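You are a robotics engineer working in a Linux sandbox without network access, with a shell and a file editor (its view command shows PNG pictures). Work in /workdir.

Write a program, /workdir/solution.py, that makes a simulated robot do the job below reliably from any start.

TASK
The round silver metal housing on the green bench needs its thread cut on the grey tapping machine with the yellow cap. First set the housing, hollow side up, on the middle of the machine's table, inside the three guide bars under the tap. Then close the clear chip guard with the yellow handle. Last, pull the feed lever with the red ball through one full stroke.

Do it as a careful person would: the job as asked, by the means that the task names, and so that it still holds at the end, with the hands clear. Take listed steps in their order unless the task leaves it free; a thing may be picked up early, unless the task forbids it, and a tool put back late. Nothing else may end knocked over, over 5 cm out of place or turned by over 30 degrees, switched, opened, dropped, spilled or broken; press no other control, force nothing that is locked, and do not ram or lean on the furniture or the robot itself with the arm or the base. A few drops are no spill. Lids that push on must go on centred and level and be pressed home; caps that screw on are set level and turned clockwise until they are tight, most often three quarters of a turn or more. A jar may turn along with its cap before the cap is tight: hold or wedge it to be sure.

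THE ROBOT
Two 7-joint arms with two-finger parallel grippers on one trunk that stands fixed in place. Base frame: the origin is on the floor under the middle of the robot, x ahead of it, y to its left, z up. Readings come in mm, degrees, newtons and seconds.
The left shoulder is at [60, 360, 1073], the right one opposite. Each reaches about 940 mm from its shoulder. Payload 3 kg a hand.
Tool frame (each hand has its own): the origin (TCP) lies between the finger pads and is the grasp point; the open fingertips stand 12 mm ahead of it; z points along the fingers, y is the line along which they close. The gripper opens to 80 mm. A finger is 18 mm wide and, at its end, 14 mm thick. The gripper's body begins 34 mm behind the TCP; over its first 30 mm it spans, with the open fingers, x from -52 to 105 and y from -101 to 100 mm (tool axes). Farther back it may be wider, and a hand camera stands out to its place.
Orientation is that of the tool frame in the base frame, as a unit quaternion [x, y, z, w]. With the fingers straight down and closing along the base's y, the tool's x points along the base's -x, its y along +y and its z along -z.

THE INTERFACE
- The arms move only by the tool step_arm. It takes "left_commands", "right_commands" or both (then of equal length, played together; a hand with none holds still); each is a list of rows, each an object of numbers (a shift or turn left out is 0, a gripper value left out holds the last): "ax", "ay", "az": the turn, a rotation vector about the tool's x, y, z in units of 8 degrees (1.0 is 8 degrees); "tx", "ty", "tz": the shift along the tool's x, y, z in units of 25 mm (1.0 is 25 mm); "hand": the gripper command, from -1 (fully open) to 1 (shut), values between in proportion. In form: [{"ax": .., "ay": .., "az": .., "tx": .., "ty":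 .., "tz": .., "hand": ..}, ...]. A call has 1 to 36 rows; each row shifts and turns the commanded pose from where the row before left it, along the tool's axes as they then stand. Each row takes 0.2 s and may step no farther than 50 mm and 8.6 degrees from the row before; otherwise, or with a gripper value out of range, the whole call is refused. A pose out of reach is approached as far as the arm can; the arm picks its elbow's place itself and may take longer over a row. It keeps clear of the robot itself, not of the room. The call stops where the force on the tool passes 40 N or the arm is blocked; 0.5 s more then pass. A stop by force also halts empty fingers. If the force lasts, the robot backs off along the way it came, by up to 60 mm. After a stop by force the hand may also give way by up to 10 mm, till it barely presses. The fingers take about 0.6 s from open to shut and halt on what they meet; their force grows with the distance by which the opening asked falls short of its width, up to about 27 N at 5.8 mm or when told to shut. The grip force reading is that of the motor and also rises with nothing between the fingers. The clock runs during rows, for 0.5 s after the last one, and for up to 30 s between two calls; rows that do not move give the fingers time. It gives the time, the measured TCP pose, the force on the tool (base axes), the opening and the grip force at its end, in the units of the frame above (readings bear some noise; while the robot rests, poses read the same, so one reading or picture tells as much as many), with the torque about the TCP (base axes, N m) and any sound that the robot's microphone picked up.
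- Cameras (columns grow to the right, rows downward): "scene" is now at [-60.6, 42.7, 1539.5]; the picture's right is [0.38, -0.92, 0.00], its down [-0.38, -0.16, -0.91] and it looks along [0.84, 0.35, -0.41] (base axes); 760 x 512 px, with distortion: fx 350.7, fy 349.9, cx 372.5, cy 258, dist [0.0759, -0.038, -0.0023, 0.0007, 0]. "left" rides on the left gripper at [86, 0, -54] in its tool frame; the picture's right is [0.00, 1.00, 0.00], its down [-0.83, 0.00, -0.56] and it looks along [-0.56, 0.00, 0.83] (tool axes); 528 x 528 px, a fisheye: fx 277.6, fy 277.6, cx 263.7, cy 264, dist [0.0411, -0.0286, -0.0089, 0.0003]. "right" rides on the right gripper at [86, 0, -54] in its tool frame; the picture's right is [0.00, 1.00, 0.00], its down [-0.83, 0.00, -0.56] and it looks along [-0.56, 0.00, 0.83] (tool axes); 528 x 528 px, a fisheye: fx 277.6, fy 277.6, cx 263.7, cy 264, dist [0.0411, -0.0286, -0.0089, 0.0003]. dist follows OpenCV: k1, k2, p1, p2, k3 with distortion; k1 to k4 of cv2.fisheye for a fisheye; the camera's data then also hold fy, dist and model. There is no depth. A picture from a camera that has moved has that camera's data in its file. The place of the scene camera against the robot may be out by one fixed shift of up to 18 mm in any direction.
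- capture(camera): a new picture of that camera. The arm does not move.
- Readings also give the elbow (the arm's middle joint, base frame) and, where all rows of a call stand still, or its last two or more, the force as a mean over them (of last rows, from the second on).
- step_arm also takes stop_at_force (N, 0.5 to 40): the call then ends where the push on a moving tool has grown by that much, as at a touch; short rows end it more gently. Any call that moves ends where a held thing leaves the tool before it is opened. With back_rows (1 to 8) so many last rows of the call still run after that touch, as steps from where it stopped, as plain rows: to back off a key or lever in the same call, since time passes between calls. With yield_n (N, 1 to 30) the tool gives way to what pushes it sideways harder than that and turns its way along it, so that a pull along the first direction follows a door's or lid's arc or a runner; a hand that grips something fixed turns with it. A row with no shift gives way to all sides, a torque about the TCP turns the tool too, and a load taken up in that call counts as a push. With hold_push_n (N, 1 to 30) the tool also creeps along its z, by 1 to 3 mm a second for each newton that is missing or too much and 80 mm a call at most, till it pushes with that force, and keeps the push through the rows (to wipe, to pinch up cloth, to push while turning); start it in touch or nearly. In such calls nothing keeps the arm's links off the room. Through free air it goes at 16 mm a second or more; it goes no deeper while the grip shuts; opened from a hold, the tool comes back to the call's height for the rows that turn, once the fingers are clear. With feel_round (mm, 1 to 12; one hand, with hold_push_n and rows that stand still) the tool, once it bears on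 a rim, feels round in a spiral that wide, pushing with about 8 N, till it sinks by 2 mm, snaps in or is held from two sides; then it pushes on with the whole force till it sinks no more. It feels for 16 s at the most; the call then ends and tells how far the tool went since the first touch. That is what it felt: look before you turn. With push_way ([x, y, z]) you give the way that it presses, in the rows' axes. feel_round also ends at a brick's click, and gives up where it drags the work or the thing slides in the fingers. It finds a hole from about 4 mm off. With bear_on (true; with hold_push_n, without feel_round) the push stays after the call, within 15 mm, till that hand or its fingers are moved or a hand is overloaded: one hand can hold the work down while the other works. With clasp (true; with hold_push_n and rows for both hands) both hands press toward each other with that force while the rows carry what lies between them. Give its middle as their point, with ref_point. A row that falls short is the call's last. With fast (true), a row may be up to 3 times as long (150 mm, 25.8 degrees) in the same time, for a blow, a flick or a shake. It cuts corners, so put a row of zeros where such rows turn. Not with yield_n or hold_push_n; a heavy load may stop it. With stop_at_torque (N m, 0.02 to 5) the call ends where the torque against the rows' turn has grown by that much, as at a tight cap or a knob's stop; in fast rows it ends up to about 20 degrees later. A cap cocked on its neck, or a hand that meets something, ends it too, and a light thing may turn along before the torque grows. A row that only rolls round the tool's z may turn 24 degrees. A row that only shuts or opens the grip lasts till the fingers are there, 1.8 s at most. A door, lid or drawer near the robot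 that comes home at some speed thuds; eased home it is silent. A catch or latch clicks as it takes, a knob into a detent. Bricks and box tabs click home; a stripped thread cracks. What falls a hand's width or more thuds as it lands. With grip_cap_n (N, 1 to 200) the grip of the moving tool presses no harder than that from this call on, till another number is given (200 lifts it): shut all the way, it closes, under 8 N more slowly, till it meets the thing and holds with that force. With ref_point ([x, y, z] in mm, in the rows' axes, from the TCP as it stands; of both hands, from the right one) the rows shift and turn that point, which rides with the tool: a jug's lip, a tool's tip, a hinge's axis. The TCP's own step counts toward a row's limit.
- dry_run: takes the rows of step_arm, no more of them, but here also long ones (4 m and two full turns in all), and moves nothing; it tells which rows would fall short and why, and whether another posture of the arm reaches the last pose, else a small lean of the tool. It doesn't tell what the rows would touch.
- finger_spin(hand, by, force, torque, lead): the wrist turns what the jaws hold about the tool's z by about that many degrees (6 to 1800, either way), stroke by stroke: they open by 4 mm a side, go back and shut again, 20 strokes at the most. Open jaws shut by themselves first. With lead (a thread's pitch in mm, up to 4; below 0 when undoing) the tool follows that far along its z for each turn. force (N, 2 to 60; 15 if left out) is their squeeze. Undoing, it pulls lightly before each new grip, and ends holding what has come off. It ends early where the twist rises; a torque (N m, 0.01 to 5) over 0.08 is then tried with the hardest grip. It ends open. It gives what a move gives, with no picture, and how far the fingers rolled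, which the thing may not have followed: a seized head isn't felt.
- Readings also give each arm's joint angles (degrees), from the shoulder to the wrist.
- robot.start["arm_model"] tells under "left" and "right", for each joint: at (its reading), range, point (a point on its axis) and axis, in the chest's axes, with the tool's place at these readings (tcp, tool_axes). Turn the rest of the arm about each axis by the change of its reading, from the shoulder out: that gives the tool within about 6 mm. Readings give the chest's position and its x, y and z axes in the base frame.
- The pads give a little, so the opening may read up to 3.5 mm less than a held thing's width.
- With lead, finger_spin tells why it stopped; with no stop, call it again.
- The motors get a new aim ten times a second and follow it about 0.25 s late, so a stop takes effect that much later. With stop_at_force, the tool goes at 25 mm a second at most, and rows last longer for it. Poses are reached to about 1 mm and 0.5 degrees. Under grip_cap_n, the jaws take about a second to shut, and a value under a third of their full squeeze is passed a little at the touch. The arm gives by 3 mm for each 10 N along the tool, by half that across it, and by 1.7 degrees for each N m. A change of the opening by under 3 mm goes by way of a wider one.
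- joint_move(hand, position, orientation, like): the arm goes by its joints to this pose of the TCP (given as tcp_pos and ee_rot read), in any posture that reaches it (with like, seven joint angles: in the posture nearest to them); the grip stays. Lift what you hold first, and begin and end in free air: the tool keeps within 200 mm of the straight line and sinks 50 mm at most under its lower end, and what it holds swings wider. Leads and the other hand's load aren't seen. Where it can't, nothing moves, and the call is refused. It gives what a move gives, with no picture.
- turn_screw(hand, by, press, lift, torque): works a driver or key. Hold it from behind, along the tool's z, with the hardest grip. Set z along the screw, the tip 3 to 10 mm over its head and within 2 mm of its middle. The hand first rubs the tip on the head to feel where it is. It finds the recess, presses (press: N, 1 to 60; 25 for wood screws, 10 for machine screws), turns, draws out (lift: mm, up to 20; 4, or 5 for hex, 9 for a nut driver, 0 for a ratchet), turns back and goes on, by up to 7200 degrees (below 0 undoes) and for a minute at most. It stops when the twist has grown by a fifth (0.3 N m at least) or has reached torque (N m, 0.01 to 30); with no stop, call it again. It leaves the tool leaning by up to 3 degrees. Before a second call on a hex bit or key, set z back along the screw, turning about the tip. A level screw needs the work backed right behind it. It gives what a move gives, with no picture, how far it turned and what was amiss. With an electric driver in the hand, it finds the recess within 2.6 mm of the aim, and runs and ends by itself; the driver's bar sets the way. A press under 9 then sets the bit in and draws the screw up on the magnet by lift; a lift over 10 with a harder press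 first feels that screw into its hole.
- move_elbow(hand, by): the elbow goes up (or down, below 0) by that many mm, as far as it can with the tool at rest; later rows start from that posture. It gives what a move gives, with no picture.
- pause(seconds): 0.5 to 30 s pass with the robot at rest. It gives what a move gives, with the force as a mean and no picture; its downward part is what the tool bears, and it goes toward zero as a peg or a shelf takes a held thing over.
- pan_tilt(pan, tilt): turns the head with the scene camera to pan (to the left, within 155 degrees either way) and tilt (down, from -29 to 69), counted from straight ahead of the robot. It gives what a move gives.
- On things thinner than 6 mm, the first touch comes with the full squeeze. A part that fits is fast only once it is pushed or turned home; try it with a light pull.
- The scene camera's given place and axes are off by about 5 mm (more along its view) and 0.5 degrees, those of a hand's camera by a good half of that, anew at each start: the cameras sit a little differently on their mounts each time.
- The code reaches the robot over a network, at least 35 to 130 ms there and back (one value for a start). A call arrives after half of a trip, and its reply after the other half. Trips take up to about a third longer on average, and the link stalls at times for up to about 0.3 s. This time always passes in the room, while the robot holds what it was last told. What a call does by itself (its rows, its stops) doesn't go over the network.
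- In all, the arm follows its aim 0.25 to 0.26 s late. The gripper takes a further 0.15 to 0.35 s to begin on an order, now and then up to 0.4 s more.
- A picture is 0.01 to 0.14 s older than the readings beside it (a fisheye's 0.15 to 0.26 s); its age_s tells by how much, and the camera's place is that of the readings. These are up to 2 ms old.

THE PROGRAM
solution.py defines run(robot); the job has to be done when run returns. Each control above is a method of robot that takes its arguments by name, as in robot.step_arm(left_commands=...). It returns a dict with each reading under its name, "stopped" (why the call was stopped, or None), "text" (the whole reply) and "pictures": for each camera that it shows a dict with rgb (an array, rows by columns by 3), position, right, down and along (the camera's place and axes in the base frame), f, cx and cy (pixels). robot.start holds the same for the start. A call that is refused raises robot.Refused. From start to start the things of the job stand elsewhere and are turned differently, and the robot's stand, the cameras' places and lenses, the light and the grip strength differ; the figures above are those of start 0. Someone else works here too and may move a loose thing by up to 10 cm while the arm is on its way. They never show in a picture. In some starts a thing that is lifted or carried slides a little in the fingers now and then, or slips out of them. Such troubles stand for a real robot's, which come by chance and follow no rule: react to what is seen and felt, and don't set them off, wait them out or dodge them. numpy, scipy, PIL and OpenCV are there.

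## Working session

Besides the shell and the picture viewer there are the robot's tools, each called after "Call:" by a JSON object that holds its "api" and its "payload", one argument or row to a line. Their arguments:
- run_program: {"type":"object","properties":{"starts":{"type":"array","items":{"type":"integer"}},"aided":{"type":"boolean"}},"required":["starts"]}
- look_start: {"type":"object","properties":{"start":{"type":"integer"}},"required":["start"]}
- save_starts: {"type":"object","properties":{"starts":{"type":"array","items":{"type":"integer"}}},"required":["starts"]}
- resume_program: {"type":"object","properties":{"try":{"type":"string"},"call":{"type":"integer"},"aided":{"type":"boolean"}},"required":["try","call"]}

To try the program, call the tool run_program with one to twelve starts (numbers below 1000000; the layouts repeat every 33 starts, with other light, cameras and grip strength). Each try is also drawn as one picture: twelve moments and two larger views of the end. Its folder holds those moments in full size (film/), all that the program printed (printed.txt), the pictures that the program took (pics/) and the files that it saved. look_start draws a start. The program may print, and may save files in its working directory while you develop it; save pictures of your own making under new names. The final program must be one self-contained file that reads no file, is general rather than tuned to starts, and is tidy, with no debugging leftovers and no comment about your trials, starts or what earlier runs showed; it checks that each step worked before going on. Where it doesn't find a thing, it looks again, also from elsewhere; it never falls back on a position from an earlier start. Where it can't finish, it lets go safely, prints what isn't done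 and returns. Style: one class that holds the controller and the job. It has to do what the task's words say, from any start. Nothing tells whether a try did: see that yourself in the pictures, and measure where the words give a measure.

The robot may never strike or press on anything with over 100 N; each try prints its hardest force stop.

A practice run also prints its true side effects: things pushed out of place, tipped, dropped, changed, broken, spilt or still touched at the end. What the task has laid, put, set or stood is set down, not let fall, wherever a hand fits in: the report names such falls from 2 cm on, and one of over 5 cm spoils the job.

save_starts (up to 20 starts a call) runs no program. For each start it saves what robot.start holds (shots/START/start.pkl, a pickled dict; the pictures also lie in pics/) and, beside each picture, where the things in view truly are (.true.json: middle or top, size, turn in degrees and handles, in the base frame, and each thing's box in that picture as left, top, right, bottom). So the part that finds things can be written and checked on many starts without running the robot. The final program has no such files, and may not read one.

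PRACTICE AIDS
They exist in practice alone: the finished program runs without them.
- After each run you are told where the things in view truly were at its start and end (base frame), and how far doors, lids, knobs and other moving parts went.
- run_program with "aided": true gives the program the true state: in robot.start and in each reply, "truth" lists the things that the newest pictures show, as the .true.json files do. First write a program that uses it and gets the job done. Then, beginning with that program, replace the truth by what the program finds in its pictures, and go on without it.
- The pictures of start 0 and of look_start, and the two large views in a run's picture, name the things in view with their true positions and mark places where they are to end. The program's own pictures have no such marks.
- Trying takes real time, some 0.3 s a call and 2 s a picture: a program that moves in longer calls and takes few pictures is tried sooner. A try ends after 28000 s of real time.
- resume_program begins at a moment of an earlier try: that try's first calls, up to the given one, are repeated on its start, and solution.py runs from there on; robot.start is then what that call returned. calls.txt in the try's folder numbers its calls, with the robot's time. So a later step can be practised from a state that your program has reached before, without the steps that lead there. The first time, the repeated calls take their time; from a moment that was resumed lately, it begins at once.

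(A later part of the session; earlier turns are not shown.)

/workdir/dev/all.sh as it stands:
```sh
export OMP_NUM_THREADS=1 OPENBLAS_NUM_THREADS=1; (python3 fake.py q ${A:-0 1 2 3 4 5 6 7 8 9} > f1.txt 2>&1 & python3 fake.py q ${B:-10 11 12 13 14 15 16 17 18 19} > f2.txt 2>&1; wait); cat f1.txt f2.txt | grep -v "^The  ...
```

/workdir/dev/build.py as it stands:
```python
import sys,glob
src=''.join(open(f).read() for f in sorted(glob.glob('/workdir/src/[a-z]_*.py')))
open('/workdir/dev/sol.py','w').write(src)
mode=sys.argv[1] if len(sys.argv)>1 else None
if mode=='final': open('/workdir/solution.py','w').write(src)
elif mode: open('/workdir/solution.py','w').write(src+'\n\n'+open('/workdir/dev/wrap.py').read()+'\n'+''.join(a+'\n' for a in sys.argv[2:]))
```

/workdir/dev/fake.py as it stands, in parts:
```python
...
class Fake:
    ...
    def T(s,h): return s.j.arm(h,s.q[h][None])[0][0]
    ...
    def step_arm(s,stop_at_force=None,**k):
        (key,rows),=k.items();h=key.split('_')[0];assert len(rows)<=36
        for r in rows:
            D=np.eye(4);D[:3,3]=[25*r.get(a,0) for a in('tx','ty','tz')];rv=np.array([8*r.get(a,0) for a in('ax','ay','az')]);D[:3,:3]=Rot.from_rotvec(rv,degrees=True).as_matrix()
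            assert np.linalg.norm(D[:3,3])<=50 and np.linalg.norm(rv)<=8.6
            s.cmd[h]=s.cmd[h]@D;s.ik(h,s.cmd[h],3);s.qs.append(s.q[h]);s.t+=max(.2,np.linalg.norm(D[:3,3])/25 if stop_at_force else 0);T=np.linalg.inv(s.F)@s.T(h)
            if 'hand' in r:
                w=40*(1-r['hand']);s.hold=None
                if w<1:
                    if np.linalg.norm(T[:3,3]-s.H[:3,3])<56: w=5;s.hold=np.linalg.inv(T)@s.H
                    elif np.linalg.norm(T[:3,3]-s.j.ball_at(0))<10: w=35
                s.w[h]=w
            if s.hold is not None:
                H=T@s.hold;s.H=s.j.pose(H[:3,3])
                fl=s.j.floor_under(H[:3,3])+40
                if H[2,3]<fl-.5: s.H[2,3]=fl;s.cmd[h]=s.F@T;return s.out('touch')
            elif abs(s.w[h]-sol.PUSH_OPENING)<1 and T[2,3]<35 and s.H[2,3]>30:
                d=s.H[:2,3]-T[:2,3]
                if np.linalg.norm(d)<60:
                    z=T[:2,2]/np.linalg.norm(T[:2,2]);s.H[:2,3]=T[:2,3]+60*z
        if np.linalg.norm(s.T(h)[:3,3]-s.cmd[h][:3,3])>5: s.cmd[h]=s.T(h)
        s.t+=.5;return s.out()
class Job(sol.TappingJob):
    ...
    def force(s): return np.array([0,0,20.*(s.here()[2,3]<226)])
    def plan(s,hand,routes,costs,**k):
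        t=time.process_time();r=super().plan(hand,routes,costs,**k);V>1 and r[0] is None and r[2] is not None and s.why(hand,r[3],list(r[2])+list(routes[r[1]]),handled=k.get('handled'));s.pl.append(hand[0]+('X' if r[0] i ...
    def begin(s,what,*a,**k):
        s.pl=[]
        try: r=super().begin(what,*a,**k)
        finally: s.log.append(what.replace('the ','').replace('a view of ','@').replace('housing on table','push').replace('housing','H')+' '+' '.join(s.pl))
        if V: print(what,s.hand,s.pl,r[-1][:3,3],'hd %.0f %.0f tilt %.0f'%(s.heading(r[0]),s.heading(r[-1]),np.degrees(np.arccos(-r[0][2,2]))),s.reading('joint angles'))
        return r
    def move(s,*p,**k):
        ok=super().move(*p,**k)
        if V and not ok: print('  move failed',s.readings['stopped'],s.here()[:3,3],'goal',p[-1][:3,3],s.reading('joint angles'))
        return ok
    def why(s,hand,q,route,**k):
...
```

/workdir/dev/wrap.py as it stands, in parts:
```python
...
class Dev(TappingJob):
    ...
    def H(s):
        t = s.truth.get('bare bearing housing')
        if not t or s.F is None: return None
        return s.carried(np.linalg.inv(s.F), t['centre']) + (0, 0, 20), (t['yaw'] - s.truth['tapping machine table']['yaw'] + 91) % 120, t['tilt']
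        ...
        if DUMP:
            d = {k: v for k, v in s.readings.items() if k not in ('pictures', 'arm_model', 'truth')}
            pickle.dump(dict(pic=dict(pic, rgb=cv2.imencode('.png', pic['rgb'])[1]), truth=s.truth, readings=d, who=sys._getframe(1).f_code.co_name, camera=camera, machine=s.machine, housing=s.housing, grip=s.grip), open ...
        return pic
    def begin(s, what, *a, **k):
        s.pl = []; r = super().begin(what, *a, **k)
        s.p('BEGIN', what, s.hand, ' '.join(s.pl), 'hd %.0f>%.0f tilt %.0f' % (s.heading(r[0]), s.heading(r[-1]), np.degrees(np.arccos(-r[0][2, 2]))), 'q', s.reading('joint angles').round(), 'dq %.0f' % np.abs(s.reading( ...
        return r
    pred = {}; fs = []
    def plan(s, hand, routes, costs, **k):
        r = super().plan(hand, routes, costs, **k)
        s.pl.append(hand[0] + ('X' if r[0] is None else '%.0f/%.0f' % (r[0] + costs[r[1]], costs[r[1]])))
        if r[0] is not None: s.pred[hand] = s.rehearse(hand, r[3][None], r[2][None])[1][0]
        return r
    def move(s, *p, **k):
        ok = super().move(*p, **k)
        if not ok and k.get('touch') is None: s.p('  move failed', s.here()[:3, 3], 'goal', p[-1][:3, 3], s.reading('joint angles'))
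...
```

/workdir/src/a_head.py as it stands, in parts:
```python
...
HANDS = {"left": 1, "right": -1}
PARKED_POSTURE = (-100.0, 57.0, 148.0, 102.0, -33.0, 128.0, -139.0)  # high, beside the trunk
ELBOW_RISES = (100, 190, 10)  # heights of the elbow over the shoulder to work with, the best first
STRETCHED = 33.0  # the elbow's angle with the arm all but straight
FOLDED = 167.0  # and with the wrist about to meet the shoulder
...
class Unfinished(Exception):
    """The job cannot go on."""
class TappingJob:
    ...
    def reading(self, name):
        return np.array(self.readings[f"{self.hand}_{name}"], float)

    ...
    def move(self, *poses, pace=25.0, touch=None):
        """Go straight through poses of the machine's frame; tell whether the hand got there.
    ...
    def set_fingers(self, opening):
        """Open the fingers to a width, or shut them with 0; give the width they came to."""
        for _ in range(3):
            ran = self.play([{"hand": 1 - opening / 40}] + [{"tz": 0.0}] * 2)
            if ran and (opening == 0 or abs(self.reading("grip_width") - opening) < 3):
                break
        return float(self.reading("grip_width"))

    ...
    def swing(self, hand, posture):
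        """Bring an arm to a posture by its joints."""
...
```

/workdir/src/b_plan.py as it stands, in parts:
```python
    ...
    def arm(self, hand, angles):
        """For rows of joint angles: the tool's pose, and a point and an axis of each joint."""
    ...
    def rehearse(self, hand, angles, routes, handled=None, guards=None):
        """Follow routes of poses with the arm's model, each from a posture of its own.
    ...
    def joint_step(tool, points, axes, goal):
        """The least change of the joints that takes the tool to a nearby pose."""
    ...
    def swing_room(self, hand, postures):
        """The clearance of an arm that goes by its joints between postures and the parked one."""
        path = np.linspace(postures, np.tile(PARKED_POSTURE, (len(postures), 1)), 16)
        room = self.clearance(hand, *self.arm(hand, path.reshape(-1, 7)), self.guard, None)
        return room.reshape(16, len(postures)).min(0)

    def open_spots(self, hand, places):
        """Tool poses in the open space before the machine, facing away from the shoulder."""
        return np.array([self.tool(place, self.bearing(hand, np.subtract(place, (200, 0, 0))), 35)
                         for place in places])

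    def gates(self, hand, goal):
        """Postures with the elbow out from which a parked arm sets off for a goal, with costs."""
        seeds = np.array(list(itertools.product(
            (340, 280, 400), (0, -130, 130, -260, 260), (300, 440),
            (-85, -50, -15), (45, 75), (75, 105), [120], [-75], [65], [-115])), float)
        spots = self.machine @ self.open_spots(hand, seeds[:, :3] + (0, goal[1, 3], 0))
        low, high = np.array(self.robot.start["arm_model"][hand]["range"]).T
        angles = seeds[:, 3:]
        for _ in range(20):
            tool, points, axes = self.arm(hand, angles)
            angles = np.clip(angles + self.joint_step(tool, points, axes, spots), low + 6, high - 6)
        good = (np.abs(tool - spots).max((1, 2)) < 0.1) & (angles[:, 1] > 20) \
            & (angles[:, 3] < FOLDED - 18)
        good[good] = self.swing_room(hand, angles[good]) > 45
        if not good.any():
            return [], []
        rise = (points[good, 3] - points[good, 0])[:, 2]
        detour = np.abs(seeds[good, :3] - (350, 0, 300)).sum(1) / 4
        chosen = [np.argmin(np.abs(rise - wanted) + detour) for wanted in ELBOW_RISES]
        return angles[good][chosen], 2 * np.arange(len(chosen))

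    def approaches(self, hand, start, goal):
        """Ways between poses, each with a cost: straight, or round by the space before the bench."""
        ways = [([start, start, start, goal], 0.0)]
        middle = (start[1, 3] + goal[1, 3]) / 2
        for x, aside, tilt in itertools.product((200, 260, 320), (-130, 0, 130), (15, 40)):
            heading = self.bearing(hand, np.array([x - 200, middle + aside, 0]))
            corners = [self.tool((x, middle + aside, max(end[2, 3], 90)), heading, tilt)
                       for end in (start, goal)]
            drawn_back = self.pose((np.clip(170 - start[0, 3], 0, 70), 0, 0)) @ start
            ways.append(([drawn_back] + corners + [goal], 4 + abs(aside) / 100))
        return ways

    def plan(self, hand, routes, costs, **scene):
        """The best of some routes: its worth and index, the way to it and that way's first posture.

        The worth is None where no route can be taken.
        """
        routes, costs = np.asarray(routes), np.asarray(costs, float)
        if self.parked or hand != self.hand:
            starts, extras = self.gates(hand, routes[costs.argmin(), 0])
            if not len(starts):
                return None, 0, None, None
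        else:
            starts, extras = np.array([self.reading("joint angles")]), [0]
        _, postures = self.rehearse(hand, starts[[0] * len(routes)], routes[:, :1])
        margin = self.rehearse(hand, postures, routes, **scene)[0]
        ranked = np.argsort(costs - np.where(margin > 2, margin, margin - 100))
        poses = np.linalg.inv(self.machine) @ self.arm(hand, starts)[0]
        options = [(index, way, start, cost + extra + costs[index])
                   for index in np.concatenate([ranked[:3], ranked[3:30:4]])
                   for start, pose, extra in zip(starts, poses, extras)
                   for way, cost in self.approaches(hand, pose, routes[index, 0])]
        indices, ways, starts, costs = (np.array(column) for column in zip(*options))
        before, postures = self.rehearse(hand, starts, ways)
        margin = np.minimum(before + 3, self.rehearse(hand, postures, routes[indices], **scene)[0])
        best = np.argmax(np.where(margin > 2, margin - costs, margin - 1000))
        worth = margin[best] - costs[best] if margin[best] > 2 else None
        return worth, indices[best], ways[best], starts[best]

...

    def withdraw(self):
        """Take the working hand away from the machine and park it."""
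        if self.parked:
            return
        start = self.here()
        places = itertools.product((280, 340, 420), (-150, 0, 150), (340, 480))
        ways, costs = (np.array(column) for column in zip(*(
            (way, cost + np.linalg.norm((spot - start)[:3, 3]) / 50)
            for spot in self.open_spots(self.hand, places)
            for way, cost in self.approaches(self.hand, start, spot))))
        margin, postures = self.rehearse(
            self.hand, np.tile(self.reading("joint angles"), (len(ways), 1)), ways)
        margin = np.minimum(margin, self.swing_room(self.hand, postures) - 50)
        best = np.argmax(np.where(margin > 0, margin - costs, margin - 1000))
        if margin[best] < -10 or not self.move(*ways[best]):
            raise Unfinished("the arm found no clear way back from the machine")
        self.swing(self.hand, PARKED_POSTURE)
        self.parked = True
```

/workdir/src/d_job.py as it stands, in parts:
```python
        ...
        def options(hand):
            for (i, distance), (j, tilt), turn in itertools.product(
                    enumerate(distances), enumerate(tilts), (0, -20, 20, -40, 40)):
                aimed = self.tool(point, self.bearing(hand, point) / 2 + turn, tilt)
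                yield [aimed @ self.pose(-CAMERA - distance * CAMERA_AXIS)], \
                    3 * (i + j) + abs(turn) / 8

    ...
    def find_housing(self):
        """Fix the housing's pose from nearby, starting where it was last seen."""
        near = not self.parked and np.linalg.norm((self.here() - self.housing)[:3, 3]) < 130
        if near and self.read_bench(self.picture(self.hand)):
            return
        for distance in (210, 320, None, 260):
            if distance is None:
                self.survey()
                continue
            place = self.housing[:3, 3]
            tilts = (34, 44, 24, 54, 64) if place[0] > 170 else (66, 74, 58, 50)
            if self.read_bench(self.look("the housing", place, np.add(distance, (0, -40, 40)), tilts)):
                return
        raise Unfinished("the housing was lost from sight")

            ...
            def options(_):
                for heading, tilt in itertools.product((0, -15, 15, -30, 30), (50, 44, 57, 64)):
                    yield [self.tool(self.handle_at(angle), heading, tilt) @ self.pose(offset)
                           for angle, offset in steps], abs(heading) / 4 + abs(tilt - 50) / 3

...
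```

```bash
cd /workdir; python3 - <<'EOF'
p='src/b_plan.py';s=open(p).read()
old=s[s.index('    def gates(self'):s.index('    def approaches(self')]
new='''    def starts(self, hand, goal):
        """Postures from which an arm may set off for a goal, each with a cost.

        First comes the one that it is in, at no cost; then those that it can swing to from its
        parked one, with the elbow at various heights.
        """
        if hand == self.hand and not self.parked:
            yield self.reading("joint angles"), 0
        seeds = np.array([(*place, *shoulder, 120, -75, 65, -115) for place, shoulder in itertools.product(
            itertools.product((340, 280, 400), (0, -130, 130, -260, 260), (300, 440)),
            [*itertools.product((-85, -50, -15), (45, 75), (75, 105)), (-50, 25, 60), (-15, 25, 30)])], float)
        spots = self.machine @ self.open_spots(hand, seeds[:, :3] + (0, goal[1, 3], 0))
        low, high = np.array(self.robot.start["arm_model"][hand]["range"]).T
        angles = seeds[:, 3:]
        for _ in range(20):
            tool, points, axes = self.arm(hand, angles)
            angles = np.clip(angles + self.joint_step(tool, points, axes, spots), low + 6, high - 6)
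        good = (np.abs(tool - spots).max((1, 2)) < 0.1) & (angles[:, 1] > 18) \\
            & (angles[:, 3] < FOLDED - 18)
        good[good] = self.swing_room(hand, angles[good]) > 45
        if good.any():
            rise = (points[good, 3] - points[good, 0])[:, 2]
            detour = np.abs(seeds[good, :3] - (350, 0, 300)).sum(1) / 4
            chosen = (np.argmin(np.abs(rise - wanted) + detour) for wanted in ELBOW_RISES)
            for rank, index in enumerate(dict.fromkeys(chosen)):
                yield angles[good][index], 10 + 2 * rank

'''
s=s.replace(old,new)
old=s[s.index('    def plan(self'):s.index('    def withdraw(self')]
new='''    def plan(self, hand, start, routes, costs, **scene):
        """The best of some routes from a posture: its margin and cost, itself and the way to it."""
        postures = self.rehearse(hand, np.tile(start, (len(routes), 1)), routes[:, :1])[1]
        margin = self.rehearse(hand, postures, routes, **scene)[0]
        ranked = np.argsort(costs - np.where(margin > 2, margin, margin - 100))
        pose = np.linalg.inv(self.machine) @ self.arm(hand, start[None])[0][0]
        routes, ways, costs = (np.array(column) for column in zip(*(
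            (routes[index], way, costs[index] + cost)
            for index in np.concatenate([ranked[:4], ranked[4:40:4]])
            for way, cost in self.approaches(hand, pose, routes[index, 0]))))
        before, postures = self.rehearse(hand, np.tile(start, (len(ways), 1)), ways)
        margin = np.minimum(before + 3, self.rehearse(hand, postures, routes, **scene)[0])
        best = np.argmax(np.where(margin > 2, margin - costs, margin - 1000))
        return margin[best], costs[best], routes[best], ways[best]

    def plans(self, options, whim, **scene):
        """Feasible plans for a task, until one has room to spare; the working hand's come first.

        Options gives, for a hand, pairs of a route and its cost; whim adds chance to the costs.
        A plan is its worth, the hand, the posture to swing to if any, the way and the route.
        """
        for hand in sorted(HANDS, key=lambda name: name != self.hand):
            pairs = list(options(hand))
            if not pairs:
                continue
            routes, costs = (np.array(column) for column in zip(*pairs))
            costs = costs + self.random.uniform(0, whim, len(costs))
            for start, extra in self.starts(hand, routes[costs.argmin(), 0]):
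                margin, cost, route, way = self.plan(hand, start, routes, costs, **scene)
                if margin > 2:
                    yield margin - cost - extra, hand, start if extra else None, way, route
                if margin > 7:
                    return

    def begin(self, what, options, opening=None, **scene):
        """Take a hand to the start of the best route for a task, and give that route."""
        for attempt in range(4):
            plans = list(self.plans(options, 10 * attempt, **scene))
            if not plans:
                break
            _, hand, posture, way, route = max(plans, key=lambda plan: plan[0])
            if posture is not None:
                self.withdraw()
                self.hand, self.parked = hand, False
                self.swing(hand, posture)
            if self.move(*way):
                if opening is not None:
                    self.set_fingers(opening)
                return list(route)
        raise Unfinished(f"no arm has a clear way to {what}")

'''
s=s.replace(old,new)
open(p,'w').write(s)
p='src/a_head.py';s=open(p).read()
s=s.replace("ELBOW_RISES = (100, 190, 10) ","ELBOW_RISES = (100, 200, 290, 10) ")
open(p,'w').write(s)
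p='dev/fake.py';s=open(p).read()
old=s[s.index('    def plan(s,'):s.index('    def begin(s,')]
new='''    def plan(s,hand,start,routes,costs,**k):
        r=super().plan(hand,start,routes,costs,**k);V>1 and r[0]<=2 and s.why(hand,start,list(r[3])+list(r[2]),handled=k.get('handled'));s.pl.append(hand[0]+('X' if r[0]<=2 else '%.0f/%.0f'%r[:2]));return r
'''
s=s.replace(old,new)
s=s.replace("H=T@s.hold;s.H=s.j.pose(H[:3,3])","H=T@s.hold;s.H=s.j.pose(H[:3,3]);s.lug=(s.lug0+np.degrees(np.arctan2(H[1,0],H[0,0])))%120")
s=s.replace("w=5;s.hold=np.linalg.inv(T)@s.H","w=5;s.hold=np.linalg.inv(T)@s.H;s.lug0=s.lug")
open(p,'w').write(s)
p='dev/wrap.py';s=open(p).read()
old=s[s.index('    pred = {}; fs'):s.index('    def move(s,')]
new='''    fs = []
    def plan(s, hand, start, routes, costs, **k):
        r = super().plan(hand, start, routes, costs, **k)
        s.pl.append(hand[0] + ('X' if r[0] <= 2 else '%.0f/%.0f' % r[:2]))
        if r[0] > 2: s.pred.append(s.rehearse(hand, start[None], r[3][None])[1][0])
        return r
'''
s=s.replace(old,new)
s=s.replace("s.pl = []; r = super().begin","s.pl = []; s.pred = []; r = super().begin")
s=s.replace("s.pred[s.hand]).max()","np.array(s.pred)).max(1).min()")
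open(p,'w').write(s)
EOF
python3 dev/build.py; cd dev; time bash all.sh
```

```text
0 OK [  10.   61.   18. -155.][ 75. 141.] @table l30/2 | @H l30/0 | H lX lX l7/16 l7/16 rX rX rX | push l23/8 | guard l16/9 | lever l28/3 | @lamps l29/4
1 OK [  56.   69.   44. -134.][ 87. 143.] @table l30/2 | @H l30/0 | H l9/14 | push l19/0 | guard l15/6 | lever l29/2 | @lamps l29/0
2 OK [  28.   37.    3. -197.][ 88. 164.] @table r30/10 | @H r2/11 r2/11 r7/17 r5/17 r2/11 l7/0 | H lX lX lX lX rX rX rX rX | H lX lX lX lX r8/56 | H r9/10 | push r15/0 | guard r11/5 | lever r19/2 | @lamps r27/2
3 OK [  54.   42.   41. -133.][ 86. 126.] @table l30/2 | @H l29/0 | H l9/12 | push l20/0 | guard l15/6 | lever lX lX lX lX r9/9 | @lamps r25/0
4 OK [  47.   74.   44. -129.][ 85. 145.] @table r30/2 | @H r30/0 | H r12/14 | push r20/0 | guard r12/4 | lever r29/2 | @lamps r29/0
5 OK [  29.   58.   25. -205.][ 92. 134.] @table l30/2 | @H l30/0 | H l11/11 | push l22/4 | guard l15/6 | lever l25/4 | @lamps l30/0
6 OK [  39.   63.   55. -128.][ 85. 141.] @table r30/2 | @H r30/0 | H r3/15 rX r9/15 | push r22/4 | guard r17/9 | lever r30/3 | @lamps r30/0
7 OK [  59.   68.   34. -131.][ 93. 150.] @table r30/5 | @H r30/0 | H r9/17 | push r9/3 | guard r12/4 | lever r29/2 | @lamps r29/0
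8 OK [  54.   68.   27. -137.][ 91. 141.] @table r30/5 | @H r30/0 | H r9/16 | push r18/3 | guard r12/4 | lever r29/2 | @lamps r29/0
9 OK [  46.   73.   25. -205.][ 91. 135.] @table r30/2 | @H r30/0 | H r12/12 | push r9/0 | guard r12/4 | lever r29/2 | @lamps r29/0
10 OK [  21.   77.    7. -145.][ 78. 147.] @table l30/5 | @H l30/3 | H l7/13 | push l20/0 | guard l12/4 | lever l29/2 | @lamps l29/0
11 OK [  37.   68.   19. -153.][ 87. 140.] @table l30/5 | @H l30/0 | H l9/17 | push l20/0 | guard l12/4 | lever l29/2 | @lamps l29/0
12 OK [  45.   78.   29. -139.][ 83. 148.] @table l30/5 | @H l30/0 | H l9/17 | push l20/0 | guard l12/4 | lever l29/2 | @lamps l29/0
13 OK [  21.   61.   22. -199.][ 88. 126.] @table r30/2 | @H r30/0 | H r15/16 | push r22/0 | guard r12/4 | lever r28/3 | @lamps r30/0
14 OK [  22.   58.   19. -205.][ 91. 139.] @table l30/2 | @H l30/0 | H l12/11 | push l22/4 | guard l15/6 | lever l25/4 | @lamps l30/0
15 OK [  58.   81.   29. -206.][ 93. 143.] @table r30/2 | @H r30/0 | H r6/12 r8/15 | push r18/0 | guard r12/4 | lever r29/2 | @lamps r29/0
16 OK [  49.   63.   38. -132.][ 88. 132.] @table r30/2 | @H r30/0 | H r8/13 | push r20/0 | guard r12/4 | lever r28/3 | @lamps r30/0
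17 OK [  17.   64.   10. -204.][ 87. 138.] @table l30/2 | @H l29/3 | H l9/10 | push l22/7 | guard l15/6 | lever l29/3 | @lamps l30/0
18 OK [  14.   59.   24. -206.][ 87. 142.] @table l30/2 | @H l30/0 | H l9/19 | push l18/4 | guard l15/6 | lever l29/2 | @lamps l29/5
19 OK [  55.   41.   32. -181.][ 92. 131.] @table l30/2 | @H l30/0 | H l8/9 | push l19/0 | guard l15/6 | lever l8/4 | @lamps l26/0
real	4m30.060s
user	7m9.925s
sys	0m8.217s
```

```bash
cd /workdir; sed -i 's/tilts = (34, 44, 24, 54, 64) if/tilts = (34, 44, 24, 54, 12, 64) if/' src/d_job.py; python3 dev/build.py dev "TRUE=0"
```

```text
(no output)
```

Call:
{"api": "run_program", "payload": {
  "starts": [0,2,4,7],
  "aided": true
}}

```text
start 0: the program ran to its end; ended at 282 s after 118 calls; force stops 0; side effects: none; picture: runs/015_start0/film.png
truly, at the start (base frame, mm): bare bearing housing middle [767.0, 63.0, 820.0], turned -4.0 degrees; tapping machine table top [866.0, 442.0, 835.0], turned -135.0 degrees; tapping machine chip guard middle [782.0, 358.0, 1083.0], turned to 100.0 degrees (shut 0.0, open 100.0); tapping machine feed lever middle [916.0, 394.0, 1227.0], turned to -0.0 degrees (shut 0.0, open 100.0)
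truly, at the end (base frame, mm): bare bearing housing middle [867.0, 444.0, 855.0], turned 9.0 degrees; tapping machine table top [866.0, 442.0, 835.0], turned -135.0 degrees; tapping machine chip guard middle [817.0, 393.0, 1006.0], turned to -0.0 degrees (shut 0.0, open 100.0); tapping machine feed lever middle [916.0, 394.0, 1227.0], turned to -0.0 degrees (shut 0.0, open 100.0); varnish oven temp dial middle [422.0, 684.0, 1178.0], turned to 0.0 degrees (shut 0.0, open 270.0)
truly, parts that move: tapping machine chip guard turns from 0 (shut) to 100 (open) degrees: 100 at the start, -0 to 100 on the way, -0 at the end; tapping machine feed lever turns from 0 (shut) to 100 (open) degrees: -0 at the start, -0 to 89.7 on the way, -0 at the end; varnish oven temp dial turns from 0 (shut) to 270 (open) degrees: 0 at the start, 0 to 0 on the way, 0 at the end; tapping machine power switch turns from 0 (shut) to 90 (open) degrees: 90 at the start, 90 to 90 on the way, 90 at the end; tapping machine quill slides from 0 (shut) to 85 (open) mm: -0 at the start, -0 to 75.1 on the way, 0 at the end; tapping machine tap turns from 0 (shut) to 360 (open) degrees: 0 at the start, 0 to 147329 on the way, 147329 at the end; blow-off cabinet power switch turns from 0 (shut) to 90 (open) degrees: 0 at the start, 0 to 0 on the way, 0 at the end
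The housing is on the table, the guard is shut and the lever was pulled.

start 2: the program ran to its end; ended at 27 s after 8 calls; force stops 0; side effects: none; picture: runs/015_start2/film.png
truly, at the start (base frame, mm): bare bearing housing middle [384.0, -472.0, 820.0], turned 174.0 degrees; tapping machine table top [619.0, -619.0, 835.0], turned 135.0 degrees; tapping machine chip guard middle [535.0, -535.0, 1083.0], turned to 100.0 degrees (shut 0.0, open 100.0); tapping machine feed lever middle [570.0, -669.0, 1227.0], turned to -0.0 degrees (shut 0.0, open 100.0)
truly, at the end (base frame, mm): bare bearing housing middle [384.0, -472.0, 820.0], turned 174.0 degrees; tapping machine table top [619.0, -619.0, 835.0], turned 135.0 degrees; tapping machine chip guard middle [535.0, -535.0, 1083.0], turned to 100.0 degrees (shut 0.0, open 100.0); tapping machine feed lever middle [570.0, -669.0, 1227.0], turned to -0.0 degrees (shut 0.0, open 100.0); tapping machine power switch middle [704.0, -473.0, 1107.0], turned to 90.0 degrees (shut 0.0, open 90.0); tapping machine tap middle [619.0, -619.0, 983.0], turned to 0.0 degrees (shut 0.0, open 360.0); varnished stator middle [677.0, -310.0, 832.0], turned 177.0 degrees; tapping machine quill middle [619.0, -619.0, 1075.0], slid to -0.0 (shut 0.0, open 85.0); varnished stator middle [769.0, -402.0, 832.0], turned 154.0 degrees; varnish oven temp dial middle [861.0, -175.0, 1178.0], turned to 0.0 degrees (shut 0.0, open 270.0)
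truly, parts that move: tapping machine chip guard turns from 0 (shut) to 100 (open) degrees: 100 at the start, 100 to 100 on the way, 100 at the end; tapping machine feed lever turns from 0 (shut) to 100 (open) degrees: -0 at the start, -0 to -0 on the way, -0 at the end; tapping machine power switch turns from 0 (shut) to 90 (open) degrees: 90 at the start, 90 to 90 on the way, 90 at the end; tapping machine quill slides from 0 (shut) to 85 (open) mm: -0 at the start, -0 to -0 on the way, -0 at the end; tapping machine tap turns from 0 (shut) to 360 (open) degrees: 0 at the start, 0 to 0 on the way, 0 at the end; varnish oven temp dial turns from 0 (shut) to 270 (open) degrees: 0 at the start, 0 to 0 on the way, 0 at the end
Not done: setting the housing on the table, closing the guard, pulling the lever (the arm found no clear way back from the machine).
The hand stays where it is: the arm found no clear way back from the machine.

start 4: the program ran to its end; ended at 296 s after 149 calls; force stops 0; side effects: none; picture: runs/015_start4/film.png
truly, at the start (base frame, mm): bare bearing housing middle [611.0, -292.0, 820.0], turned 48.0 degrees; tapping machine table top [875.0, -50.0, 835.0], turned -180.0 degrees; tapping machine chip guard middle [756.0, -50.0, 1083.0], turned to 100.0 degrees (shut 0.0, open 100.0); tapping machine feed lever middle [876.0, -120.0, 1227.0], turned to -0.0 degrees (shut 0.0, open 100.0)
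truly, at the end (base frame, mm): bare bearing housing middle [874.0, -49.0, 855.0], turned 126.0 degrees; tapping machine table top [875.0, -50.0, 835.0], turned -180.0 degrees; tapping machine chip guard middle [805.0, -50.0, 1006.0], turned to -0.0 degrees (shut 0.0, open 100.0); tapping machine feed lever middle [876.0, -120.0, 1227.0], turned to -0.0 degrees (shut 0.0, open 100.0); varnish oven temp dial middle [732.0, 435.0, 1178.0], turned to 0.0 degrees (shut 0.0, open 270.0)
truly, parts that move: tapping machine chip guard turns from 0 (shut) to 100 (open) degrees: 100 at the start, -0 to 100 on the way, -0 at the end; tapping machine feed lever turns from 0 (shut) to 100 (open) degrees: -0 at the start, -0 to 89.7 on the way, -0 at the end; varnish oven temp dial turns from 0 (shut) to 270 (open) degrees: 0 at the start, 0 to 0 on the way, 0 at the end; tapping machine quill slides from 0 (shut) to 85 (open) mm: -0 at the start, -0 to 75.1 on the way, 0 at the end; tapping machine power switch turns from 0 (shut) to 90 (open) degrees: 90 at the start, 90 to 90 on the way, 90 at the end; tapping machine tap turns from 0 (shut) to 360 (open) degrees: 0 at the start, 0 to 149968 on the way, 149968 at the end; blow-off cabinet power switch turns from 0 (shut) to 90 (open) degrees: 0 at the start, 0 to 0 on the way, 0 at the end; blow-off cabinet door turns from 0 (shut) to 105 (open) degrees: 0 at the start, 0 to 0 on the way, 0 at the end
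The housing is on the table, the guard is shut and the lever was pulled.

start 7: the program ran to its end; ended at 268 s after 131 calls; force stops 0; side effects: none; picture: runs/015_start7/film.png
truly, at the start (base frame, mm): bare bearing housing middle [588.0, -302.0, 820.0], turned -101.0 degrees; tapping machine table top [925.0, -200.0, 835.0], turned -180.0 degrees; tapping machine chip guard middle [806.0, -200.0, 1083.0], turned to 100.0 degrees (shut 0.0, open 100.0); tapping machine feed lever middle [926.0, -270.0, 1227.0], turned to -0.0 degrees (shut 0.0, open 100.0)
truly, at the end (base frame, mm): bare bearing housing middle [924.0, -201.0, 855.0], turned -129.0 degrees; tapping machine table top [925.0, -200.0, 835.0], turned -180.0 degrees; tapping machine chip guard middle [855.0, -200.0, 1006.0], turned to -0.0 degrees (shut 0.0, open 100.0); tapping machine feed lever middle [926.0, -270.0, 1227.0], turned to -0.0 degrees (shut 0.0, open 100.0)
truly, parts that move: tapping machine chip guard turns from 0 (shut) to 100 (open) degrees: 100 at the start, -0 to 100 on the way, -0 at the end; tapping machine feed lever turns from 0 (shut) to 100 (open) degrees: -0 at the start, -0 to 89.7 on the way, -0 at the end; tapping machine power switch turns from 0 (shut) to 90 (open) degrees: 90 at the start, 90 to 90 on the way, 90 at the end; tapping machine quill slides from 0 (shut) to 85 (open) mm: -0 at the start, -0 to 75.1 on the way, 0 at the end; tapping machine tap turns from 0 (shut) to 360 (open) degrees: 0 at the start, 0 to 146926 on the way, 146926 at the end; varnish oven temp dial turns from 0 (shut) to 270 (open) degrees: 0 at the start, 0 to 0 on the way, 0 at the end; blow-off cabinet power switch turns from 0 (shut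) to 90 (open) degrees: 0 at the start, 0 to 0 on the way, 0 at the end; blow-off cabinet door turns from 0 (shut) to 105 (open) degrees: 0 at the start, 0 to 0 on the way, 0 at the end
The housing is on the table, the guard is shut and the lever was pulled.
```

```bash
cd /workdir; for s in 0 2 4; do echo == $s; cat runs/015_start$s/log.txt | cut -c1-200; done
```

```text
== 0
  0 mount left [ 81.8  -0.5 -48.3] 1.45
  1 swing left [ 3.5  1.7  0.  -0.4 -1.6  1.7  2.4] 5.8
  1 mount right [ 89.9   0.4 -57.8] 1.39
  2 swing right [-36.8 -15.    7.7   2.9  14.7 -12.2 -23.3] 13.8
  4   p01 table True 1.24 err [ 4.8 11.3] -0.1
  4 machine True err [ 4.8 11.3] -0.1
  5 swing left [-1.1 -2.3 -0.1 -0.2  1.2 -1.8 -0.1] 19.6
  6 BEGIN a view of the table left l30/2 hd -1>-1 tilt 78 q [ -42.   54.   75.  122. -132.  103.  -55.] dq 1 t 23.2
  8   p02 table True 1.48 err [-3.2 -0.5] -0.1
  9 BEGIN a view of the housing left l30/0 hd -34>-34 tilt 34 q [ -29.   74.   84.   98. -109.   77.  -96.] dq 0 t 31.3
 11   p03 housing 1.38 [339.4 199.3   5. ] lean 0.0 err [-1.5  0.4 -0. ] tilt 0 lugs 101.0 102 coils [ 344 -264  212 -260]
 13 swing left [ 3.4  1.9  0.1 -0.3 -1.5  1.5  2.3] 69.5
 14 swing left [ 1.1 -1.4 -2.3 -0.1  2.4 -1.  -0.9] 72.6
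 16 BEGIN the housing left lX lX l7/16 l7/16 rX rX rX rX hd 2>6 tilt 41 q [  0.  49.  42.  91. -81.  71. -57.] dq 1 t 77.9
 18   p04 rim 1.35 [340.2 199.    5. ] lean 0.0 err [-0.8  0.1 -0. ] tilt 0 tcp [380.8 151.2  44.5] w 23.4
 22   p05 rim 1.4 [340.7 199.2   5. ] lean 0.0 err [-0.2  0.3 -0. ] tilt 0 tcp [362.  150.9  22.5] w 23.4
 25   shut 8.5 at [342.9 149.9   0.4] trueH [337.3 197.3   5. ] lug 102 tilt 0
 28   p06 rim 1.16 [340.3 198.7  19.8] lean 1.2 err [ 0.8 -0.2 -0.2] tilt 0 tcp [342.5 149.9  15.2] w 8.4
 31   p07 rim 1.14 [184.9  34.4  52.5] lean 0.0 err [ 0.   0.4 -0.5] tilt 1 tcp [194.5 -13.7  48.2] w 8.4
 34   p08 rim 1.03 [78.   0.3 52.6] lean 0.3 err [ 0.6  0.4 -0.4] tilt 1 tcp [ 87.8 -47.9  48.3] w 8.4
 36   STOP stopped in row 11 (left hand): the force on the tool changed (array([ 87.7, -47.7,  35.6]), array([-0. ,  0.3, -2.7]))
 37   release at [ 87.6 -47.7  35.7] trueH [74.2 -0.7 40. ] lug 111 tilt 0
 41   p09 table True 1.14 err [-1.9 -0.3] 0.4
 41   p09 housing 1.24 [76.1 -0.7 40. ] lean 0.0 err [-0.   0.2 -0. ] tilt 0 lugs 109.0 111 coils [ 344 -264  212 -260]
 43 BEGIN the housing on the table left l22/8 hd -0>-0 tilt 68 q [ -18.   37.   35.  111. -113.   69.  -44.] dq 0 t 134.8
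 46   p10 rim 1.02 [76.2 -0.4 40. ] lean 0.0 err [ 0.   0.5 -0. ] tilt 0 tcp [153.4  -0.9  25.7] w 44.3
 49   p11 rim 0.91 [47.  -1.4 40. ] lean 0.0 err [-0.1  0.  -0. ] tilt 0 tcp [109.   -0.9  26.7] w 44.4
 52   p12 rim 0.96 [19.2 -0.3 40. ] lean 0.0 err [-0.4  0.3 -0. ] tilt 0 tcp [81.   0.5 27.8] w 44.4
 55   p13 rim 1.08 [ 7.6 -0.3 40. ] lean 0.0 err [ 0.  -0.6 -0. ] tilt 0 tcp [69.   0.  27.9] w 44.4
 58   p14 rim 1.04 [ 1.7  0.2 40. ] lean 0.0 err [-0.2 -0.  -0. ] tilt 0 tcp [63.4  0.2 27.5] w 44.3
 61   p15 rim 1.09 [-0.2  0.1 40. ] lean 0.0 err [ 0.1  0.5 -0. ] tilt 0 tcp [61.4  0.2 27.4] w 44.3
 64   p16 table True 1.03 err [-0.9 -0.2] -0.0
 64   p16 housing 1.04 [-2.  -0.4 40. ] lean 0.0 err [-0.8  0.2 -0. ] tilt 0 lugs 114.0 115 coils [ 344 -264  212 -260]
 66   shut 0.1 at [125.   -0.6 308.7] trueH [-2.1 -0.7 40. ] lug 115 tilt 0
 66 BEGIN the guard left l16/9 hd -0>-0 tilt 64 q [-38.  22.  54. 103. -93.  60. -75.] dq 1 t 176.6
 69   STOP stopped in row 18 (left hand): the force on the tool changed (array([110.4,  -0.8, 155. ]), array([ 0.6, -0.6, -0.3]))
 73   p17 guard 0.0 -0.0 max 0.87
 75 BEGIN the lever left l28/3 hd -0>-0 tilt 85 q [ -22.   32.   48.   73. -110.   69.  -86.] dq 0 t 205.6
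 77   shut 35.9 at [ 25.   70.4 489.6] trueH [-2.1 -0.7 40. ] lug 115 tilt 0
111   stroke True 16 side 3 last [ 4.8  9.8 14. ] max 5.0
114 BEGIN a view of the lamps left l30/5 hd 22>22 tilt 85 q [-22.  21.  48. 100. -99.  96. -66.] dq 0 t 272.2
116   p18 lamp True [250.7  60.8 252.1  49.7]
118 swing left [ 3.6  2.   0.2 -0.3 -1.5  1.6  2.5] 282.0
118 END trueH [-2.1 -0.7 40. ] lug 115 tilt 0 {'chip guard': -0.0, 'feed lever': -0.0, 'p dial': 0.0, 'power switch': 90.0, 'quill': 0.0, 'tap': 147275.4, ' power switch': 0.0} t 282.0 cpu 65
== 2
  0 mount left [ 85.7   2.9 -54. ] 1.43
  1 swing left [-36.8 -14.8   7.7   3.1  14.7 -12.3 -23.1] 7.2
  1 mount right [ 82.8  -2.4 -55.7] 1.32
  2 swing right [ 3.4  2.   0.2 -0.2 -1.5  1.4  2.6] 12.6
  4   p01 table True 1.46 err [-6.7  5.2] -0.1
  4 machine True err [-6.7  5.2] -0.1
  5 swing right [  95.  -152.8 -152.8    7.    57.9  -45.   -51.7] 21.4
  6 BEGIN a view of the table right r19/5 hd -30>-30 tilt 78 q [-78. -75.  96. 146.  -7.  31. -80.] dq 96 t 25.6
  8   p02 table True 1.51 err [-0.9 -0.1] -0.0
  8 END trueH [270.1  62.2   5. ] lug 10 tilt 0 {'chip guard': 100.0, 'feed lever': -0.0, 'power switch': 90.0, 'quill': -0.0, 'tap': 0.0, 'p dial': 0.0} t 26.7 cpu 15
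== 4
  0 mount left [ 87.9   0.8 -58.3] 1.34
  1 swing left [-37.  -15.    7.8   2.9  14.7 -12.3 -23.3] 6.9
  1 mount right [ 85.1  -0.6 -50.2] 1.54
  2 swing right [ 3.4  1.9  0.  -0.4 -1.5  1.5  2.5] 12.9
  4   p01 table True 1.22 err [-11.7  -9.6] 0.8
  4 machine True err [-11.7  -9.6] 0.8
  5 swing right [ 0.3  0.5  0.1 -0.2 -0.1  0.6 -0.2] 20.1
  6 BEGIN a view of the table right r30/2 hd -9>-9 tilt 78 q [ -26.   61.   77.  121. -146.   90.  -64.] dq 0 t 23.3
  8   p02 table True 1.53 err [ 1.1 -1.1] -0.0
  9 BEGIN a view of the housing right r30/0 hd 3>3 tilt 34 q [ -90.   64.   93.  146. -106.   52. -113.] dq 1 t 30.5
 11   p03 housing 1.32 [263.6 242.7   5. ] lean 0.0 err [ 0.8 -0.6 -0. ] tilt 0 lugs 78.0 79 coils [ 200 -264   72 -260]
 13 BEGIN the housing right r13/15 hd -7>66 tilt 41 q [ -70.   65.   81.  143. -128.   62.  -83.] dq 1 t 40.7
 15   p04 rim 1.3 [263.3 242.9   5. ] lean 0.0 err [ 0.5 -0.4 -0. ] tilt 0 tcp [295.4 189.1  45.5] w 24.4
 19   p05 rim 1.36 [263.3 243.2   5. ] lean 0.0 err [ 0.5 -0.  -0. ] tilt 0 tcp [275.3 190.1  22.1] w 24.4
 22   shut 3.5 at [257.3 193.7   0.2] trueH [256. 241.   5.] lug 91 tilt 0
 25   p06 rim 1.18 [253.6 241.4  19.6] lean 0.6 err [-0.2  1.2 -0.4] tilt 1 tcp [256.2 192.7  16.2] w 3.5
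 26   STOP stopped in row 22 (right hand): the force on the tool change (array([221.8, 114.8,  16.9]), array([ 0.5, -1. ,  0. ]))
 28   STOP stopped in row 2 (right hand): the force on the tool changed (array([221.8, 114.9,  16.9]), array([ 0.6, -0.1,  0.2]))
 29   release at [221.8 114.9  16.9] trueH [180. 135.   5.] lug 37 tilt 0
 33   p07 housing 1.23 [179.3 136.    5. ] lean 0.0 err [ 0.5 -0.2 -0. ] tilt 0 lugs 35.0 37 coils [ 200 -264   72 -260]
 35 BEGIN the housing right r13/9 hd 57>66 tilt 41 q [ -62.   66.   67.  126.  -80.   17. -182.] dq 0 t 79.2
 37   p08 rim 1.26 [179.1 136.2   5. ] lean 0.0 err [ 0.3 -0.  -0. ] tilt 0 tcp [241.4 140.8  44.7] w 24.3
 41   p09 rim 1.24 [178.8 135.8   5. ] lean 0.0 err [ 0.  -0.4 -0. ] tilt 0 tcp [231.  126.5  22.8] w 24.3
 44   shut 3.7 at [220.  109.    0.3] trueH [181. 134.   5.] lug 36 tilt 0
 47   p10 rim 0.94 [178.9 135.6  18.4] lean 0.5 err [ 0.1  0.4 -0.6] tilt 0 tcp [218.5 108.6  14.2] w 3.7
 50   p11 rim 0.94 [173.9 131.1  52.4] lean 0.2 err [ 0.   0.9 -0.6] tilt 0 tcp [214.9 106.4  47.8] w 3.7
 53   p12 rim 0.9 [60.  -0.7 51.8] lean 0.5 err [ 0.1  0.2 -0.2] tilt 0 tcp [100.8 -25.2  47.6] w 3.7
 55   STOP stopped in row 12 (right hand): the force on the tool change (array([ 99.4, -25.6,  35.4]), array([-0.9, -0.4, -3.2]))
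 56   release at [ 99.4 -25.7  35.5] trueH [59. -3. 40.] lug 39 tilt 0
 60   p13 table True 0.95 err [-0.1  0.6] 0.0
 60   p13 housing 1.11 [59.8 -3.  40. ] lean 0.0 err [ 0.7  0.5 -0. ] tilt 0 lugs 37.0 39 coils [ 200 -264   72 -256  164 -196]
 62 BEGIN the housing on the table right r16/0 hd -0>-0 tilt 56 q [ -23.   53.   59.  107. -128.   51.  -70.] dq 1 t 129.6
 65   p14 rim 1.1 [60.  -3.1 40. ] lean 0.0 err [ 0.9  0.4 -0. ] tilt 0 tcp [138.   -2.4  26.9] w 43.7
 68   p15 rim 1.19 [40.8  0.4 40. ] lean 0.0 err [ 0.7 -0.  -0. ] tilt 0 tcp [101.9   0.   27.2] w 44.0
 69   STOP stopped in row 5 (right hand): the force on the tool changed (array([93.1,  0.8, 26.6]), array([ 0.4,  0.2, -0.6]))
 72   p16 rim 1.17 [30.9  1.2 40. ] lean 0.0 err [ 0.9  0.8 -0. ] tilt 0 tcp [93.4  0.7 25.7] w 43.7
 75   p17 table True 1.3 err [ 0.5 -0.7] 0.0
 75   p17 housing 0.97 [30.5  1.8 40. ] lean 0.0 err [ 1.   0.2 -0. ] tilt 0 lugs 35.0 36 coils [ 200 -264   72 -256  164 -196]
 77 BEGIN the housing on the table right r25/2 hd -0>-0 tilt 62 q [ -20.   55.   56.  102. -136.   51.  -66.] dq 0 t 154.2
 80   p18 rim 1.05 [30.2  2.2 40. ] lean 0.0 err [ 0.7  0.6 -0. ] tilt 0 tcp [108.2   1.2  26.3] w 43.7
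 83   p19 rim 1.12 [29.2  1.7 40. ] lean 0.0 err [ 0.7  0.  -0. ] tilt 0 tcp [91.3 -1.1 27.2] w 43.7
 86   p20 rim 1.06 [13.6 -0.4 40. ] lean 0.0 err [ 1.1 -0.  -0. ] tilt 0 tcp [74.6 -1.  26.6] w 43.8
 89   p21 rim 1.22 [ 5.2 -0.4 40. ] lean 0.0 err [ 0.7  0.9 -0. ] tilt 0 tcp [65.9 -0.3 28.4] w 43.8
 92   p22 rim 1.21 [ 0.9 -0.6 40. ] lean 0.0 err [ 0.4 -0.2 -0. ] tilt 0 tcp [61.6 -1.2 27.9] w 43.8
 95   p23 table True 1.21 err [ 0.2 -0.6] 0.1
 95   p23 housing 1.04 [ 1.4 -1.  40. ] lean 0.0 err [ 0.6 -0.6 -0. ] tilt 0 lugs 36.0 37 coils [ 200 -264   72 -256  164 -196]
 97   shut 0.1 at [116.1  -0.4 302.1] trueH [ 1. -1. 40.] lug 37 tilt 0
 97 BEGIN the guard right r12/4 hd -0>-0 tilt 50 q [ -23.   34.   61.   94.  -82.   44. -105.] dq 3 t 189.0
100   STOP stopped in row 19 (right hand): the force on the tool change (array([106.9,   0.7, 157.6]), array([ 0.6, -0.5, -0.1]))
100    heard: thud
104   p24 guard 0.0 -0.0 max 0.85
106 BEGIN the lever right r27/2 hd -0>-0 tilt 65 q [ -30.   28.   65.   80.  -77.   39. -120.] dq 0 t 219.2
108   shut 35.5 at [ 23.6  70.6 489.1] trueH [ 1. -1. 40.] lug 37 tilt 0
142   stroke True 16 side 6 last [ 4.6 10.1 13.8] max 8.0
145 BEGIN a view of the lamps right r28/0 hd 13>13 tilt 85 q [ -27.   18.   64.  105. -136.   33.  -55.] dq 3 t 287.5
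147   p25 lamp True [254.9  55.8 254.7  48.1]
149 swing right [ 3.6  2.   0.1 -0.3 -1.5  1.5  2.6] 296.4
149 END trueH [ 1. -1. 40.] lug 37 tilt 0 {'chip guard': -0.0, 'feed lever': -0.0, 'p dial': 0.0, 'quill': 0.0, 'power switch': 90.0, 'tap': 149896.4, ' power switch': 0.0, ' door': 0.0} t 296.4 cpu 5
```

```bash
cd /workdir; cat runs/015_start2/calls.txt | cut -c1-400; cat runs/015_start7/log.txt | cut -c1-170 | grep -v "rim\|table True"
```

```text
1 7.2 s joint_move
2 12.6 s joint_move
3 13.7 s pause
4 13.7 s capture
5 21.4 s joint_move
6 25.6 s step_arm
7 26.7 s pause
8 26.7 s capture
  0 mount left [ 87.6  -0.  -53.2] 1.38
  1 swing left [-36.9 -14.9   7.8   3.   14.7 -12.4 -23.4] 6.8
  1 mount right [ 84.9   1.  -50.7] 1.31
  2 swing right [ 3.4  1.9  0.1 -0.2 -1.4  1.5  2.5] 12.5
  4 machine True err [  1.5 -11.2] 0.2
  5 swing right [-1.3 -3.2 -0.5 -0.1  1.9 -2.7  0.1] 19.4
  6 BEGIN a view of the table right r30/5 hd -34>-34 tilt 78 q [ -16.   62.   71.  104. -135.  104.  -62.] dq 2 t 23.0
  9 BEGIN a view of the housing right r30/0 hd 3>3 tilt 34 q [ -94.   67.   95.  150. -107.   54. -113.] dq 1 t 29.8
 11   p03 housing 1.26 [336.6 103.3   5. ] lean 0.0 err [ 0.2 -0.3 -0. ] tilt 0 lugs 49.0 50 coils [288 -92 172 -80]
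 13 BEGIN the housing right r8/19 hd 6>-12 tilt 41 q [ -96.   72.   78.  147. -131.   44. -113.] dq 0 t 39.1
 22   shut 3.7 at [330.9 152.8   1.9] trueH [333. 104.   5.] lug 45 tilt 0
 26   STOP stopped in row 5 (right hand): the held thing left the tool; (array([299.6, 159. ,  23.3]), array([ 0.7, -0.2, -0.2]))
 27   release at [299.8 159.2  23.3] trueH [321. 111.   5.] lug 44 tilt 0
 30   p07 housing 1.12 [320.  112.7   5. ] lean 0.0 err [-0.4  0.1 -0. ] tilt 0 lugs 44.0 44 coils [288 -92 172 -80]
 32 BEGIN the housing right r8/19 hd 5>-12 tilt 41 q [ -94.   72.   78.  145. -129.   44. -114.] dq 1 t 72.3
 41   shut 3.4 at [314.5 162.5   0.4] trueH [320. 114.   5.] lug 44 tilt 0
 52   STOP stopped in row 10 (right hand): the force on the tool change (array([91. , 44.2, 35.6]), array([ 1.2,  0. , -1.9]))
 53   release at [91.  44.2 35.7] trueH [76. -2. 40.] lug 19 tilt 0
 57   p13 housing 1.1 [76.2 -1.2 40. ] lean 0.0 err [-0.1  0.5 -0. ] tilt 0 lugs 18.0 19 coils [288 -92 172 -80]
 59 BEGIN the housing on the table right r9/7 hd 20>20 tilt 56 q [ -58.   81.   74.  108. -137.   30. -116.] dq 1 t 124.7
 77   p19 housing 1.08 [ 0.7  1.3 40. ] lean 0.0 err [ 0.1  0.2 -0. ] tilt 0 lugs 20.0 22 coils [288 -92 172 -80]
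 79   shut 0.3 at [118.4  -1.3 305.7] trueH [ 1.  1. 40.] lug 22 tilt 0
 79 BEGIN the guard right r15/6 hd -0>-0 tilt 57 q [ -48.   50.   80.   98. -106.   44. -108.] dq 2 t 163.4
 82   STOP stopped in row 19 (right hand): the force on the tool change (array([109. ,  -0.5, 154.9]), array([ 0.7, -0.4,  0.5]))
 86   p20 guard 0.0 -0.0 max 0.86
 88 BEGIN the lever right r29/2 hd -0>-0 tilt 75 q [ -50.   47.   85.   82. -107.   35. -117.] dq 1 t 192.9
 90   shut 35.4 at [ 25.3  70.1 489.3] trueH [ 1.  1. 40.] lug 22 tilt 0
124   stroke True 16 side 5 last [ 2.5  9.2 15. ] max 5.0
127 BEGIN a view of the lamps right r30/0 hd 8>8 tilt 85 q [ -55.   44.   89.  109. -146.   40.  -73.] dq 1 t 260.1
129   p21 lamp True [254.9  76.2 254.7  71.1]
131 swing right [-7.4 -3.5  0.5  0.9  2.9 -3.3 -5.1] 268.1
131 END trueH [ 1.  1. 40.] lug 22 tilt 0 {'chip guard': -0.0, 'feed lever': -0.0, 'power switch': 90.0, 'quill': 0.0, 'tap': 146926.0, 'p dial': 0.0, ' power switch': 0.
```

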